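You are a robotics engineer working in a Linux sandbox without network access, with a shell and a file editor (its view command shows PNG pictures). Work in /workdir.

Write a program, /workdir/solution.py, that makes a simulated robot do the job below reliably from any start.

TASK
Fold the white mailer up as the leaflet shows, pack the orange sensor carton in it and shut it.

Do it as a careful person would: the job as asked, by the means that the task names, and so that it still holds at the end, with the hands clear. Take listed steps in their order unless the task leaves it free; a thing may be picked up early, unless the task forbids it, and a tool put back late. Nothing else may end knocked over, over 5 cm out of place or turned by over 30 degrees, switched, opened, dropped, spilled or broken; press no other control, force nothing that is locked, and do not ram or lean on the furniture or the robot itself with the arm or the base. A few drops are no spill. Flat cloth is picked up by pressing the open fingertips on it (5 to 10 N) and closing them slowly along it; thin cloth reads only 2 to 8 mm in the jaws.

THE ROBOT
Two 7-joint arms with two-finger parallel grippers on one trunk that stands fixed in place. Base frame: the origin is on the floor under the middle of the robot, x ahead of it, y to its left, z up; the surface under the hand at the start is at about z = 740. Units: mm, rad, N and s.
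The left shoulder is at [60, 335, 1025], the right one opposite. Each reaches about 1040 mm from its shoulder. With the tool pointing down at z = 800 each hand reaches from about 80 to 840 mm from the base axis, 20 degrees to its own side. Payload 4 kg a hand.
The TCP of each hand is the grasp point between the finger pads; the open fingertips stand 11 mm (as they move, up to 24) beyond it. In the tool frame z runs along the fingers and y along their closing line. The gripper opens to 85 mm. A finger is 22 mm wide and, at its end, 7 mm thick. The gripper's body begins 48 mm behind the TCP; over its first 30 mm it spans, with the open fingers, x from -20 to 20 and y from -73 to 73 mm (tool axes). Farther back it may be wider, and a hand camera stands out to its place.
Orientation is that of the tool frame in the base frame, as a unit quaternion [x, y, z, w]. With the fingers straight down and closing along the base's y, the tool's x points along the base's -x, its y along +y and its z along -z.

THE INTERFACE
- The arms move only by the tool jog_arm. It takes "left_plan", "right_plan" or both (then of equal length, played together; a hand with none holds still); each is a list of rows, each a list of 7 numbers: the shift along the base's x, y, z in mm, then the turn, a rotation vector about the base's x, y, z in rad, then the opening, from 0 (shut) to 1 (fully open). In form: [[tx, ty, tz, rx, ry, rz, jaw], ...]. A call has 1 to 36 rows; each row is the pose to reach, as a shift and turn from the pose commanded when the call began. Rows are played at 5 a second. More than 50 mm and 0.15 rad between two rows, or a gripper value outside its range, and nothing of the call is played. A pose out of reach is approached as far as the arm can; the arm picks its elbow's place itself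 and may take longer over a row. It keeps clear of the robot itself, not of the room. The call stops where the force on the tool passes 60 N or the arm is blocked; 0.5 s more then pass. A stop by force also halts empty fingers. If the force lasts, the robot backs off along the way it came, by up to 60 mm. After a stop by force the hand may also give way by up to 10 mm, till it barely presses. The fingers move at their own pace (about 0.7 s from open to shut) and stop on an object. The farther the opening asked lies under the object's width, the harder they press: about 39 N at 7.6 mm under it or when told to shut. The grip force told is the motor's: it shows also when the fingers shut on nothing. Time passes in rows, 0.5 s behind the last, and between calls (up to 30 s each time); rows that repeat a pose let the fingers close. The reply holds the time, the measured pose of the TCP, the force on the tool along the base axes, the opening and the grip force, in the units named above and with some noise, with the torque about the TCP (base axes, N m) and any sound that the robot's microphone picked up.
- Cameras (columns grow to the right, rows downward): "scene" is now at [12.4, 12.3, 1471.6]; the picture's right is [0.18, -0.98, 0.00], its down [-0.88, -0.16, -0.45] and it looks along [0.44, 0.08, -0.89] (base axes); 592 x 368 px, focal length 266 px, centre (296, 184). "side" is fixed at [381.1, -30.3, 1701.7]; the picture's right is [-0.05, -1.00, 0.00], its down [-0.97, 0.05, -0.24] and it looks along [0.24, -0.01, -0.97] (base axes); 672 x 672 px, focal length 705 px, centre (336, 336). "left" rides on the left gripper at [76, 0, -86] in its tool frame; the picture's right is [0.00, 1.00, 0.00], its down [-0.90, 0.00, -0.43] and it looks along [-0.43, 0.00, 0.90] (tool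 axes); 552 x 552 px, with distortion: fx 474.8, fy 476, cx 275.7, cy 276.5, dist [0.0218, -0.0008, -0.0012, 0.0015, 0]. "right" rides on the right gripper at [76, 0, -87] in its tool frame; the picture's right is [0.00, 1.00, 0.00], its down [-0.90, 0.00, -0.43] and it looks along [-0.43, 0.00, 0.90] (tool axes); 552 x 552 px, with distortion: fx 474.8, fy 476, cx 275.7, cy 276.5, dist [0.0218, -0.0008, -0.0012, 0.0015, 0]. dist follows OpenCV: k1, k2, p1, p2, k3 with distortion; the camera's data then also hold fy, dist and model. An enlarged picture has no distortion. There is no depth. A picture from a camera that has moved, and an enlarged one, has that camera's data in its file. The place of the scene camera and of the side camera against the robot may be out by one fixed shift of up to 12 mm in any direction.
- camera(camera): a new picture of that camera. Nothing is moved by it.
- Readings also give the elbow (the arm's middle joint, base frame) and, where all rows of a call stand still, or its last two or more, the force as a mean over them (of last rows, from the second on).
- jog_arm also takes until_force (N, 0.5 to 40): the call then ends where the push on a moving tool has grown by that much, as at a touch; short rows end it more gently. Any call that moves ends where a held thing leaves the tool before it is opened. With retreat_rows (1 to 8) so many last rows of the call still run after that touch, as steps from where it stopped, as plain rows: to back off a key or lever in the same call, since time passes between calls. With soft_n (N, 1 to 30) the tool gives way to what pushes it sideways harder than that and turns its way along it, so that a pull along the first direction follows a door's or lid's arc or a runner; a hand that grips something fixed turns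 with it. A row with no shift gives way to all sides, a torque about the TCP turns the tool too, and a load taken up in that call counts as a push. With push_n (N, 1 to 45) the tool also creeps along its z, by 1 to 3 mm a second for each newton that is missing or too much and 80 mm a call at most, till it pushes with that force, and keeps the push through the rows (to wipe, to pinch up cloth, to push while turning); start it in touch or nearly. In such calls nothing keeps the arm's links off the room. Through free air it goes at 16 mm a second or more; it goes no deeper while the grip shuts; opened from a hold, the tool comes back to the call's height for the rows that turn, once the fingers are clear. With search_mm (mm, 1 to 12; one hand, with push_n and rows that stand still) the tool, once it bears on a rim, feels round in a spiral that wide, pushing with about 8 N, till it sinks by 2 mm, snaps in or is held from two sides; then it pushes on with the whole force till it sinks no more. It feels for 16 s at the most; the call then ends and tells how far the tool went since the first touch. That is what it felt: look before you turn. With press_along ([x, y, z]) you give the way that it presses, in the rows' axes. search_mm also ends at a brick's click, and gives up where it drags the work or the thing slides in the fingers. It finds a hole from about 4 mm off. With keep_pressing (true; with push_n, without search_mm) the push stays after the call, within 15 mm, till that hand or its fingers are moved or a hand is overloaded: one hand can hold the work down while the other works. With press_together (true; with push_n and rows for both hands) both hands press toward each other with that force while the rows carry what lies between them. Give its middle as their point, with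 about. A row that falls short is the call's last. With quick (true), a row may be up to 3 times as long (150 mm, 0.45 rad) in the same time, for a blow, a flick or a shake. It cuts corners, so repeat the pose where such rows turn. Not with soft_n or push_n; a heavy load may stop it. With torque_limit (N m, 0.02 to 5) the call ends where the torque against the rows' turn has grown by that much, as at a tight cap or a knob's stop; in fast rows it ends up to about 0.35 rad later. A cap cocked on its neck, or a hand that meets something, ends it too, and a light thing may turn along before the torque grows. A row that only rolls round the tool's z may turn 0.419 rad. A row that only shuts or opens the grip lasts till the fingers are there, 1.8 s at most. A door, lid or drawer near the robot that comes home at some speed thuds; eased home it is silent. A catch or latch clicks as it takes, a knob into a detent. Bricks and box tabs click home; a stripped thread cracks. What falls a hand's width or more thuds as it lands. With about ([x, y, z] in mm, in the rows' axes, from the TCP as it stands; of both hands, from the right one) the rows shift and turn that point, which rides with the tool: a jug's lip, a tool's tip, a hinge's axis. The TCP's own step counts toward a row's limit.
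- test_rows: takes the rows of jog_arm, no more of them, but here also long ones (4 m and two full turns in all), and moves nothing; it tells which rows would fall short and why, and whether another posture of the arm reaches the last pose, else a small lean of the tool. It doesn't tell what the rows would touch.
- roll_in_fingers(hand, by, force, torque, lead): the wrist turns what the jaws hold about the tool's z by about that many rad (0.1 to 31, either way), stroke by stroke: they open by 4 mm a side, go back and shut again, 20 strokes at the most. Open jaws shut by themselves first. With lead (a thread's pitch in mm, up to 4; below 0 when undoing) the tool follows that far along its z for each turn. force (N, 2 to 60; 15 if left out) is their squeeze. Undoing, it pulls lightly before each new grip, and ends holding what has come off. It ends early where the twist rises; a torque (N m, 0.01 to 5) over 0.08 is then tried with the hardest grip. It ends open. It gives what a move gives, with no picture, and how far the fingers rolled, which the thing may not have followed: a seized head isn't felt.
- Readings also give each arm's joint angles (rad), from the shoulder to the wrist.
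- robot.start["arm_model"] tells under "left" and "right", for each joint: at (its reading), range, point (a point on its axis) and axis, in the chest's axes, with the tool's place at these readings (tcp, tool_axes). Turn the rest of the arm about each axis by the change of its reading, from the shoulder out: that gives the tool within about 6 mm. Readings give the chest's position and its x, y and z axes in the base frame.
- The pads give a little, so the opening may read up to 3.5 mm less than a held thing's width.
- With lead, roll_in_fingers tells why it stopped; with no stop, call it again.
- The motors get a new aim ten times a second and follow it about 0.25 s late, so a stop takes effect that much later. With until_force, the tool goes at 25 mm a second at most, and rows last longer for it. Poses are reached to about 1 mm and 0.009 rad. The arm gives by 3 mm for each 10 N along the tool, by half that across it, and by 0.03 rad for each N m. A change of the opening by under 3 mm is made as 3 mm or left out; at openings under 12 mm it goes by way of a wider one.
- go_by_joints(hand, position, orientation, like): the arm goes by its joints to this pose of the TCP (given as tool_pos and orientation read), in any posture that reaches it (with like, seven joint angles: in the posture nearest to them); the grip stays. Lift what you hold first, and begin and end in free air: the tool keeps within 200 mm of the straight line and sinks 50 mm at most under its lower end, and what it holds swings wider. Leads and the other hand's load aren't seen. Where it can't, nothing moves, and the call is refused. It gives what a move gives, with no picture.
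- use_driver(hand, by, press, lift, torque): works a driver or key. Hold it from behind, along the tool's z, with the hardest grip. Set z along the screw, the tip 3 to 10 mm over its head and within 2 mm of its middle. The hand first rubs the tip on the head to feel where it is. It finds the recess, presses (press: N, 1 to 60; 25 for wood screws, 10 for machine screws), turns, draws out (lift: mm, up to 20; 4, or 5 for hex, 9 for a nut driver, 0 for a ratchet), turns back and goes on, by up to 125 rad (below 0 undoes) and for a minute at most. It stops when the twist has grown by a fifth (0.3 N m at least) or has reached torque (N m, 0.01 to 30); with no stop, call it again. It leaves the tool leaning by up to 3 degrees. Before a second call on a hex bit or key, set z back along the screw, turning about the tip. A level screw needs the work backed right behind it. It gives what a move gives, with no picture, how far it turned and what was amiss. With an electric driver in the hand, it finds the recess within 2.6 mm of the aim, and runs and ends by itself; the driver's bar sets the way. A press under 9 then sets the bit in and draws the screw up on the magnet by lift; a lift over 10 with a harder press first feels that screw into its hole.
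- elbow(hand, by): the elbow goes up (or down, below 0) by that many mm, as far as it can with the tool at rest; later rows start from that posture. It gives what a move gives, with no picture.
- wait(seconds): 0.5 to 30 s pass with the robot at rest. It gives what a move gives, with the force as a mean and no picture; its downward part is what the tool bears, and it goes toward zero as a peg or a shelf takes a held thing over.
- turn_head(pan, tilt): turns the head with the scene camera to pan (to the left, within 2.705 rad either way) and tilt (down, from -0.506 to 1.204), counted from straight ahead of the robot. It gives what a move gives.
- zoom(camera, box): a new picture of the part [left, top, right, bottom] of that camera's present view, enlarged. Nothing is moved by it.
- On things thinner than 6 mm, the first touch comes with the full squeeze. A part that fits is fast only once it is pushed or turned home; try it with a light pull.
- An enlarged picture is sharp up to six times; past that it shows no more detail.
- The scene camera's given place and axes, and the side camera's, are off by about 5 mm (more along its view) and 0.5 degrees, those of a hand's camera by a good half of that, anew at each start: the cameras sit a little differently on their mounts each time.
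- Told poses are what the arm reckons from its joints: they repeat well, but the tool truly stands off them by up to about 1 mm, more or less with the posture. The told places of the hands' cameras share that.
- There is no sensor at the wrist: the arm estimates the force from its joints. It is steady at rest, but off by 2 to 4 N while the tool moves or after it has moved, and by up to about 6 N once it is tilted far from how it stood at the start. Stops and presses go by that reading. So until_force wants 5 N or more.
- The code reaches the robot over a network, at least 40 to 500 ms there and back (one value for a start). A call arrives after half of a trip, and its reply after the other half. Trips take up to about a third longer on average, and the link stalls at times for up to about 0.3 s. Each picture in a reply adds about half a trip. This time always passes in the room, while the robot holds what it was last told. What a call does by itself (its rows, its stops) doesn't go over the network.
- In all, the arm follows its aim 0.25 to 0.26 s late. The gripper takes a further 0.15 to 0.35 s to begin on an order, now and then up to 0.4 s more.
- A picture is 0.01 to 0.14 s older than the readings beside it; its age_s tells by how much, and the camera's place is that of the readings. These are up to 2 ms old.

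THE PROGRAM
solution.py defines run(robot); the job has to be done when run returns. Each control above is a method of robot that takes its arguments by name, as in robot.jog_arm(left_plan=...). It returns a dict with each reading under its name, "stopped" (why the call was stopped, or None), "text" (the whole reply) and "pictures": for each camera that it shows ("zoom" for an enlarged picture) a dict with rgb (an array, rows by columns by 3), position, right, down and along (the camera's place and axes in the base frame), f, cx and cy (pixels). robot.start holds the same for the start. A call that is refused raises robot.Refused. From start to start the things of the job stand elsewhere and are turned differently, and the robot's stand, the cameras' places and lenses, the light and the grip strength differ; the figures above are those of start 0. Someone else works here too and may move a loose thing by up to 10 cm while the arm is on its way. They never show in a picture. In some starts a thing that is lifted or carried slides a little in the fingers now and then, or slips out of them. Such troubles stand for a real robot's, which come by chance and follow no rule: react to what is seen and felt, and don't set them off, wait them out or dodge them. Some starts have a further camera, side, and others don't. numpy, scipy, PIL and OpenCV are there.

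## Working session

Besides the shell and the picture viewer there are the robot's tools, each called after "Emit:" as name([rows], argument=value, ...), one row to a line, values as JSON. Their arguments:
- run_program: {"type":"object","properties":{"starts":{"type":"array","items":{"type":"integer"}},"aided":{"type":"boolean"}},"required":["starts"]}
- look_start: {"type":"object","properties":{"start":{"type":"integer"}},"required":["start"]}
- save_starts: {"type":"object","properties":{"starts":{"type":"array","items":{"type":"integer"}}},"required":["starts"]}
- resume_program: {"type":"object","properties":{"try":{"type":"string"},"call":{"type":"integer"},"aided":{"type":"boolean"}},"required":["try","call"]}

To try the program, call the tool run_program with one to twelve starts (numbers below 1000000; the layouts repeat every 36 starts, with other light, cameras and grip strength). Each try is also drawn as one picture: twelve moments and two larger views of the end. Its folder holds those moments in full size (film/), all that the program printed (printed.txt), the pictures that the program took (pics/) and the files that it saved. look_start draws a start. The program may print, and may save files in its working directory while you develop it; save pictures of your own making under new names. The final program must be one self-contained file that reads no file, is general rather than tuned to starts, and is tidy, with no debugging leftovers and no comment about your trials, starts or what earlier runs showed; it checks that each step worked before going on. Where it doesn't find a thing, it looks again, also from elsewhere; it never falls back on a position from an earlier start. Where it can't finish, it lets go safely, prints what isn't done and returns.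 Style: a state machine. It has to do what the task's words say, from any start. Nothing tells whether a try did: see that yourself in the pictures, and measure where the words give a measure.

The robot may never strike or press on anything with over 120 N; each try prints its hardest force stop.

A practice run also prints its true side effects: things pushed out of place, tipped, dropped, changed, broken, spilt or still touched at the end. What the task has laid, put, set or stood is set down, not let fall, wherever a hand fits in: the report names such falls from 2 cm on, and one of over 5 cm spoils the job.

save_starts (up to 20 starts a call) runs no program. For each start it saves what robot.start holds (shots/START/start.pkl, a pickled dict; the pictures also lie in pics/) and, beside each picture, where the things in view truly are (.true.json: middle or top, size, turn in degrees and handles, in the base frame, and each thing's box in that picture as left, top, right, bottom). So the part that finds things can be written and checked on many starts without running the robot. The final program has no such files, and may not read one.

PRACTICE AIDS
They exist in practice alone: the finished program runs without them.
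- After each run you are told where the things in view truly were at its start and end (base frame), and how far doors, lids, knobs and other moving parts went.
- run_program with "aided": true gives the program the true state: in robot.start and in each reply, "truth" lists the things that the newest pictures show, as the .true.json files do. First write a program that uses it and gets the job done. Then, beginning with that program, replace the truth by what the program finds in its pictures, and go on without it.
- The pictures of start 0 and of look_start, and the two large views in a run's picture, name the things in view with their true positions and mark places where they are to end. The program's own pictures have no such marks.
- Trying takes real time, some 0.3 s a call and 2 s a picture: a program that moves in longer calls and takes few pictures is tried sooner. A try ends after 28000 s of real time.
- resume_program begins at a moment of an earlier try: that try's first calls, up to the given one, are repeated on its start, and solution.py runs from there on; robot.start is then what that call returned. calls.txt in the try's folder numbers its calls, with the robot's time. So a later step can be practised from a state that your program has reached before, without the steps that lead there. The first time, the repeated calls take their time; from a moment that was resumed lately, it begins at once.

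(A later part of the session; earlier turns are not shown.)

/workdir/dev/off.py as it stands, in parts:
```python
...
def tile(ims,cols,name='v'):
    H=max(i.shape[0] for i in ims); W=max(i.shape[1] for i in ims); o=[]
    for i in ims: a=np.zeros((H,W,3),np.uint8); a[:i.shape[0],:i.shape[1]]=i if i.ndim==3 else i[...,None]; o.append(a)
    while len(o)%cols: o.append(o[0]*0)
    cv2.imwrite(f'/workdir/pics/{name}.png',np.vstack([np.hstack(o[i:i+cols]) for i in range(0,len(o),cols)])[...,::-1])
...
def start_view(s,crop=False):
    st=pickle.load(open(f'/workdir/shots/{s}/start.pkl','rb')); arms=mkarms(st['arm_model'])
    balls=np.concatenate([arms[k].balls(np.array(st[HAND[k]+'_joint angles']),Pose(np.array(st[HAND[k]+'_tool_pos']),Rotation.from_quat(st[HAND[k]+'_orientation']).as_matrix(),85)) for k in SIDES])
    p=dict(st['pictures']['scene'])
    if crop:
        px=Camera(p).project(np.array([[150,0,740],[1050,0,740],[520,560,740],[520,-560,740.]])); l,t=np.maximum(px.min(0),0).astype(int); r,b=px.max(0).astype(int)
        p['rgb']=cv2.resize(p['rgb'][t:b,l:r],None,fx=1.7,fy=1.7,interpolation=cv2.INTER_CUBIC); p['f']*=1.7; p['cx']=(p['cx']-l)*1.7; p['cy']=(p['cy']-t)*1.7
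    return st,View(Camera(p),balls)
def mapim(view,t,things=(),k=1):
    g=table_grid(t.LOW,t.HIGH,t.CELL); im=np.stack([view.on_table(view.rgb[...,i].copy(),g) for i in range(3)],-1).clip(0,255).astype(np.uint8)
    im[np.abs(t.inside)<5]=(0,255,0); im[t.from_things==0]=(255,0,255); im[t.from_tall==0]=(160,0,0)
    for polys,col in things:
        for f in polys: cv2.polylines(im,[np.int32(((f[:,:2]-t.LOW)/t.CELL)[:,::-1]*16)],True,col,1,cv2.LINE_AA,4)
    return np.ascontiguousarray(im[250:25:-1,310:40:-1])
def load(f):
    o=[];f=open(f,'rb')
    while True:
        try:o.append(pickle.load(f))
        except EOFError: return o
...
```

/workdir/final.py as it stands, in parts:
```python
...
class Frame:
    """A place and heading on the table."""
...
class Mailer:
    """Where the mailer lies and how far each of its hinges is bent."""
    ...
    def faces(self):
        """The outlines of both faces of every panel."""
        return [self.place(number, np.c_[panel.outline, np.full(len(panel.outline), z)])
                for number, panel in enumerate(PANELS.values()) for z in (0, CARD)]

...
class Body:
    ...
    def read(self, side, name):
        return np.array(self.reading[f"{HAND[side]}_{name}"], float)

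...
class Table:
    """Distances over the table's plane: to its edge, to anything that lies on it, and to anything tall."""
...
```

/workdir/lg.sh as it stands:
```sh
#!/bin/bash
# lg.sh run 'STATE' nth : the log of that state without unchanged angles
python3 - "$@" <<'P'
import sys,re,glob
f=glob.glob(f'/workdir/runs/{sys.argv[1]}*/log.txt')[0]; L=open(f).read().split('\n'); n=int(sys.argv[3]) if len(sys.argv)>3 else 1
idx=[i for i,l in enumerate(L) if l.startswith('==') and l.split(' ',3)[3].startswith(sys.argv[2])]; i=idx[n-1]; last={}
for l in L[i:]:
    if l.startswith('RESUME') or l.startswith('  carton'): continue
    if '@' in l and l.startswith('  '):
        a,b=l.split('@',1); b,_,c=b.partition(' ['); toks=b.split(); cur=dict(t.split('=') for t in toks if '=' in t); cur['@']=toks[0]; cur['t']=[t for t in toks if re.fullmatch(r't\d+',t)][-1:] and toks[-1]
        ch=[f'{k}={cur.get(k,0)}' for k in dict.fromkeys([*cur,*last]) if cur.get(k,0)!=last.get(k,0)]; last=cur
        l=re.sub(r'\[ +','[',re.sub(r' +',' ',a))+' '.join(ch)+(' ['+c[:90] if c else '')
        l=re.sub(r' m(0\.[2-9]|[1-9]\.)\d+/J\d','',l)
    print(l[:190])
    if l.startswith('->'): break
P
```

```bash
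cd /workdir; grep "^->\|SETBACK\|stations" data/log_054_43.txt | cut -c1-150; ./lg.sh 054_start43 "CREASE 1" 1 | cut -c1-150
```

```text
stations [array([430. , -40. ,  -1.8]), array([460. , -40. ,  -1.6])] front [ -3.    1.8 -10.4   3.3  -3.2   1.3]
->  SURVEY @606,-241,-57.0  
RESUME {'call': 21, 'fix': [-2.98117, 1.78977, -10.40167, 0.00326, -0.00325, 0.0013], 'place': [605.7521, -241.075, 5.2878], 'bends': {}, 'carton': [6
->  PARK @606,-241,-57.0  
RESUME {'call': 33, 'fix': [-2.98117, 1.78977, -10.40167, 0.00326, -0.00325, 0.0013], 'place': [605.6391, -240.9797, 5.2877], 'bends': {}, 'carton': [
->  LIFT front @608,-236,-57.4 fr=39 
RESUME {'call': 54, 'fix': [-2.98117, 1.78977, -10.40167, 0.00326, -0.00325, 0.0013], 'place': [607.8998, -236.0131, 5.2816], 'bends': {'front': 38.8,
->  STEER 0 @431,-40,-105.0 fr=49 
RESUME {'call': 74, 'fix': [-2.98117, 1.78977, -10.40167, 0.00326, -0.00325, 0.0013], 'place': [430.6547, -40.064, 4.4513], 'bends': {'front': 49.3, (
->  LIFT tuck @430,-39,-105.0 fr=49 tu=42 
RESUME {'call': 95, 'fix': [-2.98117, 1.78977, -10.40167, 0.00326, -0.00325, 0.0013], 'place': [430.1845, -39.273, 4.4506], 'bends': {'front': 49.1, '
->  SWING @428,-36,-104.9 fr=49 ba=67 li=9 tu=-7 
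RESUME {'call': 111, 'fix': [-2.98117, 1.78977, -10.40167, 0.00326, -0.00325, 0.0013], 'place': [427.9245, -35.9174, 4.4518], 'bends': {'front': 49.3,
->  CREASE 1 @412,-24,-110.3 fr=49 ba=82 li=11 tu=-8 Lbe=-6 Rbe=-6 
RESUME {'call': 128, 'fix': [-2.98117, 1.78977, -10.40167, 0.00326, -0.00325, 0.0013], 'place': [411.7553, -24.1089, 4.3588], 'bends': {'front': 49.1,
->  STEER 0 @425,-39,-105.0 fr=50 ba=80 li=10 tu=-7 Lbe=-6 Rbe=-7 
RESUME {'call': 146, 'fix': [-2.98117, 1.78977, -10.40167, 0.00326, -0.00325, 0.0013], 'place': [425.4058, -38.5509, 4.4507], 'bends': {'front': 50.0,
->  CREASE 1 @422,-37,-105.6 fr=50 ba=89 li=10 tu=-7 Lbe=-16 Rbe=-16 
RESUME {'call': 163, 'fix': [-2.98117, 1.78977, -10.40167, 0.00326, -0.00325, 0.0013], 'place': [422.2597, -37.356, 4.441], 'bends': {'front': 49.9, '
->  CREASE -1 @426,-38,-104.2 fr=92 ba=88 li=10 tu=-8 Lfe=-28 Lbe=-16 Rfe=-29 Rbe=-16 
RESUME {'call': 180, 'fix': [-2.98117, 1.78977, -10.40167, 0.00326, -0.00325, 0.0013], 'place': [425.5969, -37.6058, 4.4642], 'bends': {'front': 92.0,
->  STEER 1 @461,-40,-90.2 fr=89 ba=86 li=9 tu=-7 Lfe=-28 Lbe=-16 Rfe=-29 Rbe=-16 
RESUME {'call': 192, 'fix': [-2.98117, 1.78977, -10.40167, 0.00326, -0.00325, 0.0013], 'place': [461.2406, -40.3604, 4.7083], 'bends': {'front': 88.8,
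SETBACK the mailer is not to be made out
SETBACK the mailer is not to be made out
SETBACK the mailer is not to be made out
SETBACK the mailer is not to be made out
SETBACK the mailer is not to be made out
== 111 200 CREASE 1
 112 207 L(-1 1 1|73.9) R(1 0 -1|30.4) l[-169 1 73] fr=50 ba=67 li=9 tu=-8 @=428,-37,-105.0 t=t0
  glance err -1.0,-0.4,0.1 {} share 0.94 views 1 cpu 0.1
 114 209 L(-2 1 7|74.5) R(1 0 -1|30.4) l[-170 -1 8] t=t1
 115 211 L(-3 -1 25|79.2) R(2 0 -1|30.4) l[-169 2 6] Lo=-2 t=t3
  glance err -1.5,1.3,0.3 {} share 0.78 views 1 cpu 0.1
 117 214 L(-2 -1 31|80.3) R(-1 0 -0|0.0) r[28 162 224] Lo=-3 t=t5
 118 216 L(-2 -1 31|80.9) R(0 -1 0|0.0) r[28 162 30] @=429,-37,-105.0
 119 220 L(-1 -1 31|80.3) R(4 -2 1|0.0) r[28 33 31] ba=135 li=10 Lo=-4 @=427,-36,-105.0
 120 222 L(-4 1 31|82.4) R(7 -4 13|0.0) r[28 28 22] ba=141 Lbe=-8 Rbe=-8 @=423,-34,-106.0 t=t1 Lo=0
 121 234 L(-4 1 31|82.4) R(4 -3 10|0.0) ba=145 Lbe=-21 Rbe=-21 @=422,-34,-107.0 t=t0
 122 235 L(2 -4 27|82.1) R(-2 0 -1|0.0) r[28 64 41] ba=88 Lbe=-8 Lo=-3 Rbe=-8 @=422,-33,-106.0 t=t8
 123 239 L(-3 2 20|78.0) R(2 -0 1|0.0) r[27 161 219] ba=85 Lo=-8 Li=2 @=412,-25,-109.0 t=t28
== 123 239 WITHDRAW
 124 240 L(-2 1 1|75.1) R(1 -0 1|0.0) l[-191 -2 32] ba=83 @=412,-25,-110.0 t=t0 Lo=0 Li=0 ['stopped in row 4 (left hand): the held thing left the tool
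 125 241 L(-2 1 -0|74.5) R(2 -0 1|0.0) l[-214 -2 72] 
 126 246 L(-3 0 1|30.4) R(1 0 -1|29.9) l[-419 -120 275] r[354 83 277] 
== 126 246 INSPECT
  mailer err -0.8,-0.5,-0.3 {} share 0.25,0.88 views 1 cpu 3.2
->  CREASE 1 @412,-24,-110.3 fr=49 ba=82 li=11 tu=-8 Lbe=-6 Rbe=-6 
```

View /workdir/runs/054_start43/film.png

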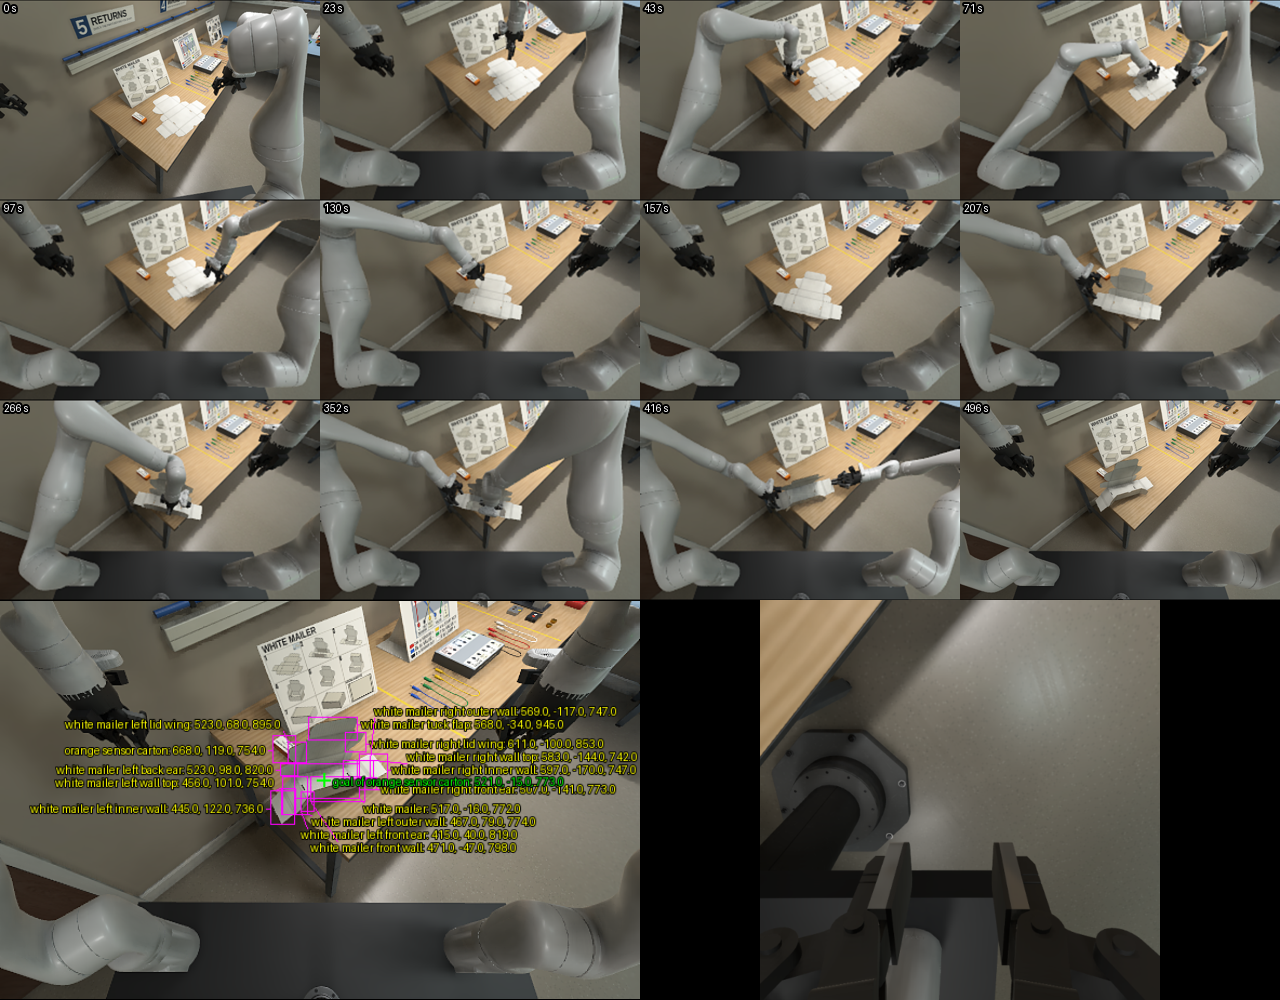

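```bash
cd /workdir; ./lg.sh 054_start43 "FOLD_EARS 1" 1 | head -30| cut -c1-190; ./lg.sh 054_start41 "FOLD_EARS 1" 1 | cut -c1-190;  ./lg.sh 054_start38 "RAISE_SIDE 1" 1 | cut -c1-190
```

```text
== 192 387 FOLD_EARS 1
 193 394 L(-1 2 0|73.7) R(-1 -0 0|29.9) l[-171 1 74] fr=89 ba=86 li=10 tu=-8 Lfe=-28 Lbe=-16 Rfe=-28 Rbe=-16 @=461,-41,-90.0 t=t0
  glance err -0.8,0.2,-0.2 {} share 0.91 views 1 cpu 0.1
 195 395 L(-1 2 7|74.5) R(-1 -1 -0|29.9) l[-170 0 8] t=t1
 196 397 L(1 -2 18|78.3) R(-1 -1 -0|29.9) l[-169 5 4] ba=87 Lo=-5 t=t4
  glance err -0.6,0.9,-0.3 {} share 0.74 views 1 cpu 0.1
 198 399 L(-1 2 10|79.2) R(2 -1 1|11.9) r[252 -80 155] ba=85 Lo=-12 Lr=-2 @=445,-32,-91.0 t=t22 ['stopped in row 9 (left hand): the held thing left the tool; the commanded pose is now the
 199 402 L(-1 2 9|79.2) R(2 -0 0|11.9) r[149 -102 56] m-0.01/J7 t=t23
 200 404 L(-2 6 5|79.2) R(-0 -3 -0|31.9) r[117 -96 25] m0.18/J7 fr=90 Lo=-23 Lr=-4 Li=-2 Rfe=-27 Ro=9 Rr=12 Ri=11 @=455,-22,-86.0 t=t21
 201 407 L(-4 9 6|79.2) R(2 -9 4|37.1) r[91 -42 26] fr=94 Lo=-32 Lr=-3 Lw=2 Rfe=-38 Rr=42 Ri=15 @=484,-8,-76.0 t=t16 Li=0 Ro=0
 202 409 L(-4 9 7|79.2) R(1 -13 15|22.9) r[69 -40 30] fr=97 ba=96 Lo=-56 Lr=8 Li=6 Rfe=-68 Ro=4 Rr=33 Ri=38 @=480,6,-75.0 t=t17
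 203 410 L(-5 12 6|79.2) R(7 -13 11|14.5) r[65 -45 29] fr=96 ba=95 Lo=-67 Lr=10 Li=7 Rfe=-56 Rr=31 Ri=33 @=473,16,-75.0 t=t18
 204 414 L(-3 2 2|78.9) R(2 1 1|31.6) r[151 -42 25] fr=99 ba=91 Lo=-55 Lr=6 Rfe=-40 Ro=2 Rr=18 Ri=15 @=479,1,-74.0 t=t21 Lw=0
 205 416 L(-4 1 4|78.9) R(1 -1 0|11.6) r[150 101 54] Lo=-37 Rfe=-32 Rr=13 Ri=11 @=496,-9,-70.0 t=t20 Lr=0 Li=0 Ro=0
 206 417 L(-4 5 6|78.0) R(4 0 2|31.9) r[116 97 25] fr=92 ba=89 Lo=-78 Lr=7 Li=7 Ro=-4 Rr=7 Ri=8 @=488,21,-67.0 t=t15
 207 420 L(-11 14 5|78.9) R(4 -7 2|36.8) r[91 48 25] ba=88 Lbe=-32 Lo=-111 Lr=13 Li=14 Ro=2 Ri=6 @=462,55,-73.0 t=t18 Rr=0
 208 422 L(-4 14 2|78.9) R(3 -10 2|21.5) r[69 46 25] fr=93 ba=96 Lbe=-23 Lo=-133 Lr=12 Li=9 Ro=12 Rr=9 Ri=14 @=461,72,-76.0 t=t21
 209 424 L(-5 14 3|78.9) R(2 -14 4|3.5) r[66 53 26] ba=97 Lbe=-25 Lo=-137 Li=11 Rbe=-18 Ro=13 @=460,75,-76.0 t=t22
 210 427 L(-4 3 6|78.9) R(1 2 -1|31.6) r[151 42 25] fr=84 ba=90 Lbe=-17 Lo=-53 Rfe=-33 Rbe=-17 Ri=13 @=514,-15,-62.0 t=t12 Lr=0 Li=0 Ro=0
== 210 427 WITHDRAW
 211 429 L(-4 3 5|78.9) R(2 2 1|31.6) r[227 42 68] @=514,-16,-62.0
 212 430 L(-0 -1 2|73.1) R(2 1 1|31.6) l[-210 -1 67] ba=89 Lo=-52 @=517,-16,-63.0 t=t13
 213 435 L(-0 -0 2|29.9) R(1 -0 -1|31.6) l[-440 -44 276] r[360 -40 277] 
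== 213 435 INSPECT
  mailer FAILED [0.06, 0.04, 0.25, 0.17, 0.41, 0.28]
SETBACK the mailer is not to be made out
== 217 435 INSPECT
  mailer FAILED [0.06, 0.05, 0.24, 0.15, 0.35, 0.28]
SETBACK the mailer is not to be made out
== 221 435 INSPECT
== 158 362 FOLD_EARS 1
 159 368 L(2 -0 2|74.5) R(-1 0 0|29.9) l[-169 0 73] fr=89 ba=89 li=9 tu=-3 Lfe=-23 Lbe=-24 Rfe=-23 Rbe=-24 @=431,-20,-90.0 t=t0
  glance err 0.0,-0.4,0.2 {} share 0.97 views 1 cpu 0.1
 161 371 L(2 2 6|74.2) R(-0 0 0|29.9) l[-171 0 8] 
 162 373 L(0 3 25|76.0) R(-0 0 0|29.9) l[-171 0 7] 
  glance err 0.0,-0.3,0.1 {} share 0.98 views 1 cpu 0.1
 164 378 L(0 3 25|76.0) R(3 1 0|11.9) r[227 -79 133] 
 165 382 L(0 3 26|76.0) R(2 1 1|11.9) r[150 -102 55] 
 166 384 L(0 3 26|76.0) R(1 2 1|32.0) r[115 -96 25] Rfe=-16
 167 388 L(1 3 26|76.0) R(4 -1 3|35.6) r[87 -45 26] m0.15/J7 fr=88 Rfe=95 @=433,-20,-90.0
 168 390 L(1 3 26|76.0) R(3 -0 1|21.2) r[63 -43 25] m0.13/J7 fr=85 Rfe=143
 169 392 L(1 3 26|76.0) R(6 2 0|6.8) r[58 -48 25] m0.16/J7 fr=88 Rfe=172
 170 395 L(0 3 26|76.0) R(3 3 -1|32.4) r[151 -42 25] m0.17/J7 fr=85 Rfe=90
 171 401 L(0 2 26|76.0) R(2 2 1|12.2) r[150 23 106] 
 172 406 L(0 2 25|76.0) R(1 1 1|12.2) r[150 90 105] 
 173 408 L(0 3 26|76.0) R(3 2 3|12.2) r[150 102 55] 
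 174 410 L(0 3 26|76.0) R(5 2 -1|32.4) r[114 97 26] Rbe=-15
 175 413 L(-0 2 26|76.0) R(4 -3 0|36.0) r[86 44 26] m0.15/J7 ba=93 Rbe=96 Ro=-2 @=431,-20,-91.0 t=t1
 176 415 L(-2 12 26|76.7) R(5 -25 5|22.3) r[77 49 25] m0.15/J7 @=438,-12,-88.0 Ro=0
 177 416 L(2 1 4|74.2) R(3 1 0|4.7) r[73 52 25] m0.16/J7 ba=92 Rbe=67 @=434,0,-89.0 t=t0 ['stopped in row 3 (left hand): the force on the tool passed its limit at 60 N (the reading
SETBACK stopped in row 3 (left hand): the force on the tool passed its limit at 60 N (the readings are from after the stop)
== 177 416 WITHDRAW
 178 419 L(2 1 4|74.2) R(3 2 0|4.7) r[148 52 69] Rbe=53
 179 421 L(1 1 2|73.4) R(3 2 1|4.7) l[-217 1 93] li=8
 180 426 L(-1 -1 2|30.2) R(0 1 -0|29.5) l[-420 -10 276] r[381 -12 276] 
== 180 426 INSPECT
  mailer err 0.6,-1.0,0.2 {} share 0.40,0.97,0.97 views 3 cpu 5.6
->  FOLD_EARS 1 @433,-1,-88.8 fr=85 ba=93 li=7 tu=-2 Lfe=-22 Lbe=-24 Rfe=91 Rbe=53 
== 195 475 RAISE_SIDE 1
 196 484 L(-0 0 -1|0.0) R(-2 1 0|30.4) l[-75 -9 114] fr=85 ba=85 li=8 tu=-3 Lfe=92 Lbe=91 Rfe=91 Rbe=93 @=432,-40,-91.0 t=t0
 197 486 L(-0 2 2|0.0) R(-2 2 0|30.4) l[-23 -8 91] 
  glance err 0.3,-0.0,-0.6 {} share 0.98 views 1 cpu 0.1
 199 489 L(1 1 4|0.0) R(-2 1 1|30.4) l[-22 -7 4] 
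 200 490 L(-5 7 29|0.0) R(-2 2 1|30.4) l[-22 -8 4] 
  glance err 0.3,-0.0,-0.5 {} share 0.97 views 1 cpu 0.1
 202 495 L(-5 6 28|0.0) R(-0 -0 1|30.4) r[220 -3 69] 
 203 497 L(-4 5 28|0.0) R(0 0 0|30.4) r[220 -4 8] 
 204 498 L(-4 5 28|0.0) R(0 1 1|30.4) r[218 -3 -1] 
 205 499 L(-4 6 28|0.0) R(-1 -10 3|30.4) r[214 -2 0] 
 206 500 L(-4 6 28|0.0) R(-1 -10 3|30.4) r[214 -2 0] 
 207 501 L(-4 6 28|0.0) R(-1 -12 3|30.4) r[214 -2 0] 
 208 502 L(-4 6 28|0.0) R(0 -13 1|30.4) r[214 -2 2] @=433,-40,-91.0
 209 503 L(-4 6 28|0.0) R(-1 -11 0|30.4) r[213 -2 5] Rr=2 Ri=2
 210 508 L(-3 6 28|0.0) R(-0 -1 2|30.4) r[158 -3 52] Ro=2 Rr=10 Ri=82
 211 509 L(-3 6 28|0.0) R(-1 1 0|30.4) r[158 -3 72] Ri=40 Ro=0 Rr=0
 212 513 L(-3 6 29|0.0) R(-0 0 -0|78.3) r[175 -15 87] 
 213 518 L(-3 5 28|0.0) R(-1 -4 0|2.9) r[149 -16 21] Ro=7 Rr=10 Ri=74
 214 522 L(-5 3 30|0.0) R(1 -2 -10|2.9) r[89 -15 80] m0.15/J7 Lo=3 Ro=89 Rr=-2 @=434,-42,-91.0 t=t2 Ri=0
 215 526 L(-4 3 29|0.0) R(1 -2 -10|2.9) Ro=90
 216 528 L(-4 3 28|0.0) R(1 -0 1|44.1) r[134 -15 122] m0.19/J7 Ri=24 @=434,-43,-92.0 t=t0 Lo=0 Rr=0
== 216 528 WITHDRAW
 217 530 L(-0 0 2|0.0) R(1 -0 1|44.1) l[-34 -17 86] Ro=48 @=433,-41,-92.0
 218 535 L(0 0 1|29.9) R(-1 1 -1|29.9) l[-389 -23 252] r[332 -3 257] 
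 219 537 L(-0 2 2|29.9) R(-0 -1 -0|29.9) l[-438 -24 276] r[359 -2 277] 
== 219 537 INSPECT
  mailer err 0.6,0.2,0.4 {} share 0.95,0.94 views 1 cpu 1.3
->  RAISE_SIDE 1 @433,-42,-91.6 fr=85 ba=86 li=7 tu=-2 Lfe=92 Lbe=91 Rfe=91 Rbe=92 Ro=47 Rr=2 Ri=24 
```

```bash
cd /workdir; ./lg.sh 054_start38 "RAISE_SIDE -1" 1 | tail -14| cut -c1-200; grep "^->\|SETBACK\|stations\|CARTON" data/log_054_37.txt | cut -c1-150 | head -16;  ./lg.sh 054_start37 "PARK" 1 | cut -c1-150; ./lg.sh 054_start71 "PACK" 1 | cut -c1-150; for s in 39 70; do grep -B5 "SETBACK" data/log_054_$s.txt | cut -c1-130,200-420; done
```

```text
 238 576 L(1 -0 1|77.7) R(-5 -5 27|0.0) l[-174 -15 87] Li=37 Lo=0 Lr=0
 239 580 L(0 3 3|2.9) R(-5 -4 28|0.0) l[-149 -15 22] Lo=7 Lr=10 Li=72
 240 585 L(0 3 -9|3.2) R(-3 -2 28|0.0) l[-90 -15 80] Lo=88 Lr=-2 Li=3 @=434,-40,-91.0 t=t2
 241 589 L(1 3 -9|3.2) R(-3 -2 28|0.0) Lo=89 Li=2 @=435,-40,-91.0
 242 590 L(-0 -0 2|44.1) R(0 -1 2|0.0) l[-132 -14 66] Lo=48 Li=25 @=435,-37,-91.0 t=t0 Lr=0 ['stopped in row 5 (right hand): the force on the tool passed its limit at 60 N (the readin
SETBACK stopped in row 5 (right hand): the force on the tool passed its limit at 60 N (the readings are from after the stop)
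== 242 590 WITHDRAW
 243 592 L(0 0 0|44.1) R(0 -1 2|0.0) l[-133 -16 163] 
 244 594 L(0 0 0|44.1) R(-1 -3 -1|0.0) r[30 -15 99] 
 245 599 L(-1 0 1|29.9) R(-0 0 -0|29.9) l[-415 -25 267] r[331 -3 261] 
 246 600 L(0 1 1|29.9) R(-0 1 -0|29.9) l[-441 -25 276] r[358 -3 276] 
== 246 600 INSPECT
  mailer err 0.5,0.2,0.0 {} share 0.95,0.95 views 1 cpu 1.4
->  RAISE_SIDE -1 @435,-38,-91.0 fr=85 ba=86 li=6 tu=-2 Lfe=91 Lbe=91 Lo=47 Lr=2 Li=25 Rfe=91 Rbe=92 Ro=47 Rr=2 Ri=24 
  CARTON [626.3 210.9] 138 42.0 q 0.92 [616.0, 205.0, 754.0] -42.0
  CARTON [615.8 205.5] 138 42.0 q 0.92 [616.0, 205.0, 754.0] -42.0
stations [array([430. ,  40. ,  -1.6]), array([430. ,  40. ,  -1.6])] front [  4.   -1.1 -10.8   0.6   5.1  -0.9]
->  SURVEY @568,-66,-148.5  
RESUME {'call': 21, 'fix': [3.98118, -1.13044, -10.80747, 0.00064, 0.00515, -0.00086], 'place': [567.8894, -66.4855, 3.6921], 'bends': {}, 'carton': [
  CARTON [615.5 205.2] 137 42.0 q 0.96 [616.0, 205.0, 754.0] -42.0
SETBACK the fingers don't have the carton
  CARTON [686.8 157.9] 138 42.0 q 0.91 [687.0, 157.0, 754.0] -43.0
->  PARK @568,-67,-148.5  
RESUME {'call': 29, 'fix': [3.98118, -1.13044, -10.80747, 0.00064, 0.00515, -0.00086], 'place': [567.8812, -66.5046, 3.6921], 'bends': {}, 'carton': [
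->  LIFT front @571,-68,-148.6 fr=42 
RESUME {'call': 50, 'fix': [3.98118, -1.13044, -10.80747, 0.00064, 0.00515, -0.00086], 'place': [570.8873, -67.9094, 3.6894], 'bends': {'front': 42.1,
->  STEER 0 @449,38,-90.1 fr=47 
RESUME {'call': 71, 'fix': [3.98118, -1.13044, -10.80747, 0.00064, 0.00515, -0.00086], 'place': [449.1028, 38.1412, 4.7107], 'bends': {'front': 47.1, 
SETBACK the hands can't get at the mailer
->  LIFT tuck @449,38,-90.1 fr=47 
== 21 31 PARK
 22 45 L(-2 -0 2|69.6) R(0 2 3|30.0) l[-184 -207 90] @=568,-67,-149.0 t=t0
  CARTON [615.5 205.2] 137 42.0 q 0.96 [616.0, 205.0, 754.0] -42.0
 24 48 L(0 -0 2|69.6) R(-0 2 3|30.0) l[-182 -207 21] 
 25 50 L(0 -0 1|36.4) R(-0 2 3|30.0) l[-182 -207 15] 
SETBACK the fingers don't have the carton
== 25 50 WITHDRAW
 26 52 L(-1 -0 -1|36.4) R(-1 2 3|30.0) l[-182 -207 112] 
 27 58 L(0 -2 -0|29.6) R(0 3 3|30.0) l[-118 -475 275] r[301 206 277] 
== 27 58 INSPECT
  mailer err -0.2,-0.5,0.5 {} share 0.98 views 1 cpu 0.1
  CARTON [686.8 157.9] 138 42.0 q 0.91 [687.0, 157.0, 754.0] -43.0
->  PARK @568,-67,-148.5  
== 338 773 PACK
 339 779 L(0 0 -1|30.0) R(-0 0 2|30.8) r[51 -51 110] fr=90 ba=89 tu=-4 Lfe=89 Lbe=89 Lo=90 Lr=93 Li=86 Lw=7 Rfe=89 Rbe=89 Ro=90 Rr=92 Ri=88 @=436,-22,
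  glance err -0.1,0.7,0.0 {} share 0.84 views 1 cpu 0.1
 341 783 L(1 1 -1|30.0) R(0 0 1|2.9) r[51 -51 46] @=437,-22,-90.0
 342 784 L(1 0 -1|30.0) R(-2 -1 23|3.2) r[51 -51 46] 
  glance err -0.6,1.1,0.4 {} share 0.85 views 1 cpu 0.1
SETBACK a pose is out of reach
== 343 784 WITHDRAW
 344 788 L(1 0 -1|30.0) R(2 1 1|27.9) r[94 -54 122] 
 345 793 L(0 0 2|30.0) R(-0 2 2|30.8) l[-421 -15 276] r[378 -21 276] 
== 345 793 INSPECT
  mailer err -0.6,1.2,0.1 {} share 0.82 views 1 cpu 0.1
  CARTON [750.  117.9] 111 42.0 q 0.90 [749.0, 118.0, 754.0] 111.0
->  PACK @438,-21,-89.9 fr=88 ba=88 li=3 tu=-6 Lfe=90 Lbe=91 Lo=89 Lr=92 Li=87 Lw=4 Rfe=91 Rbe=92 Ro=88 Rr=92 Ri=87 
  188 415 L(-2 6 0|21.2) R(-1 -3 24|0.0)  l[-62  44  25] m0.01/J7 @432,-61,-89.0 fr=84 ba=89 li=8 tu=-3 Lfe=90 Lbe=145 Rfe=92 Rbe=
  189 416 L(-3 5 2|7.2) R(-1 -3 24|0.0)  l[-57  51  25] m0.04/J7 @432,-61,-89.0 fr=84 ba=89 li=8 tu=-3 Lfe=90 Lbe=172 Rfe=92 Rbe=9
  190 420 L(-2 4 -1|32.4) R(-2 -3 24|0.0)  l[-149   42   25] m-0.01/J7 @432,-61,-89.0 fr=84 ba=87 li=7 tu=-3 Lfe=90 Lbe=90 Rfe=92 
== 190 420 WITHDRAW
  191 422 L(-3 2 -1|32.4) R(-1 -3 24|0.0)  l[-191   44   58] m-0.01/J6 @432,-61,-89.0 fr=84 ba=87 li=7 tu=-3 Lfe=90 Lbe=90 Rfe=92  row 4 (row 4: joint 6, 7 at its end (1 is at the sho']
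SETBACK a pose was out of reach
  46 83 L(-12 -4 -0|0.0) R(-1 -0 34|0.0)  l[  29 -111    1] m0.75/J6 @629,-92,-73.0  t0 
  47 87 L(-3 -1 -0|0.0) R(1 0 34|0.0)  l[ 28 -66  41] m0.58/J4 @631,-92,-73.0 fr=80 t0 
  48 89 L(-0 -0 -1|0.0) R(1 0 34|0.0)  l[ 29 -62  69] m0.54/J4 @631,-92,-73.0 fr=39 t0 
== 48 89 WITHDRAW
  49 91 L(0 -1 -1|0.0) R(-1 1 -0|0.0)  r[66 33 41] m0.01/J4 @627,-95,-73.0 fr=39 t0 ['right hand out of reach, approached as far a
SETBACK a pose was out of reach
```

```bash
cd /workdir; cat > t8.py <<'P'
exec(open('dev/off.py').read())
import sys
maps=pickle.load(open('data/maps.pkl','rb')); ims=[]
for s in map(int,sys.argv[1:]):
    st,v=start_view(s); mp,cp,td=maps[s]; t=Table.__new__(Table); t.__dict__.update(td)
    m=Mailer(Frame(461,-40,rad(-90)))
    im=mapim(v,t,[(m.faces()[::2],(0,0,255))]); ims.append(cv2.resize(im,None,fx=2,fy=2))
tile(ims,3)
P
python3 t8.py 7 1 35; ls runs/054_start43/pics | head -20
```

```text
000_left.json
000_left.png
000_right.json
000_right.png
000_scene.json
000_scene.png
000_side.json
000_side.png
005_scene.json
005_scene.png
006_zoom.json
006_zoom.png
007_zoom.json
007_zoom.png
008_zoom.json
008_zoom.png
009_zoom.json
009_zoom.png
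010_zoom.json
010_zoom.png
```

```bash
cd /workdir; ls; wc -l src/* dev/*.py; cat dev/build.sh; cat dev/ed.py; cat lg.sh keep.sh
```

```text
__pycache__
data
dev
dry.py
final.py
geo.py
keep.sh
lay.py
lay2.py
lg.sh
mont.py
o1.txt
o2.txt
pics
rect.py
runs
shots
solution.py
src
start0
summ.py
t1.py
t2.py
t3.py
t4.py
t5.py
t6.py
t7.py
t8.py
v1.py
v2.py
   117 src/a_base.py
   138 src/b_model.py
   241 src/c_arm.py
   366 src/e_vision.py
    97 src/e_watch.py
   191 src/f_stance.py
   220 src/g_plan.py
   496 src/h_job.py
    55 dev/coll.py
    78 dev/dry2.py
    20 dev/e1.py
    14 dev/e2.py
    12 dev/e3.py
     3 dev/e4.py
    21 dev/e5.py
     3 dev/ed.py
    27 dev/ev1.py
    37 dev/fake.py
    43 dev/kin.py
    98 dev/lib.py
    27 dev/model.py
    50 dev/off.py
   217 dev/ops.py
   217 dev/ops_049.py
   106 dev/tail.py
  2894 total
#!/bin/bash
# usage: build.sh [extra python lines appended after the tail]
cd /workdir; for f in src/[a-h]_*.py; do cat $f; echo; echo; done | python3 -c "
import sys,re; print(re.sub(r'\n{4,}','\n\n\n',sys.stdin.read()).rstrip())" > final.py
cat final.py dev/tail.py > solution.py; for l in "$@"; do echo "$l" >> solution.py; done; python3 -m py_compile solution.py && wc -l final.py
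def sub(f,a,b,n=1):
    f={'A':'src/a_base.py','B':'src/b_model.py','C':'src/c_arm.py','V':'src/e_vision.py','W':'src/e_watch.py','S':'src/f_stance.py','G':'src/g_plan.py','J':'src/h_job.py','T':'dev/tail.py'}.get(f,f); f='/workdir/'+f
    s=open(f).read(); assert s.count(a)>=1,(f,a); assert n!=1 or s.count(a)==1,(f,a,s.count(a)); open(f,'w').write(s.replace(a,b))
#!/bin/bash
# lg.sh run 'STATE' nth : the log of that state without unchanged angles
python3 - "$@" <<'P'
import sys,re,glob
f=glob.glob(f'/workdir/runs/{sys.argv[1]}*/log.txt')[0]; L=open(f).read().split('\n'); n=int(sys.argv[3]) if len(sys.argv)>3 else 1
idx=[i for i,l in enumerate(L) if l.startswith('==') and l.split(' ',3)[3].startswith(sys.argv[2])]; i=idx[n-1]; last={}
for l in L[i:]:
    if l.startswith('RESUME') or l.startswith('  carton'): continue
    if '@' in l and l.startswith('  '):
        a,b=l.split('@',1); b,_,c=b.partition(' ['); toks=b.split(); cur=dict(t.split('=') for t in toks if '=' in t); cur['@']=toks[0]; cur['t']=[t for t in toks if re.fullmatch(r't\d+',t)][-1:] and toks[-1]
        ch=[f'{k}={cur.get(k,0)}' for k in dict.fromkeys([*cur,*last]) if cur.get(k,0)!=last.get(k,0)]; last=cur
        l=re.sub(r'\[ +','[',re.sub(r' +',' ',a))+' '.join(ch)+(' ['+c[:90] if c else '')
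        l=re.sub(r' m(0\.[2-9]|[1-9]\.)\d+/J\d','',l)
    print(l[:190])
    if l.startswith('->'): break
P
#!/bin/bash
# keep.sh RUN : copy logs and looks
for d in runs/$1_start*; do s=${d##*start}; cp $d/log.txt data/log_$1_$s.txt; [ -z "$2" ] && cp $d/looks.pkl data/looks_$1_$s.pkl; done
```

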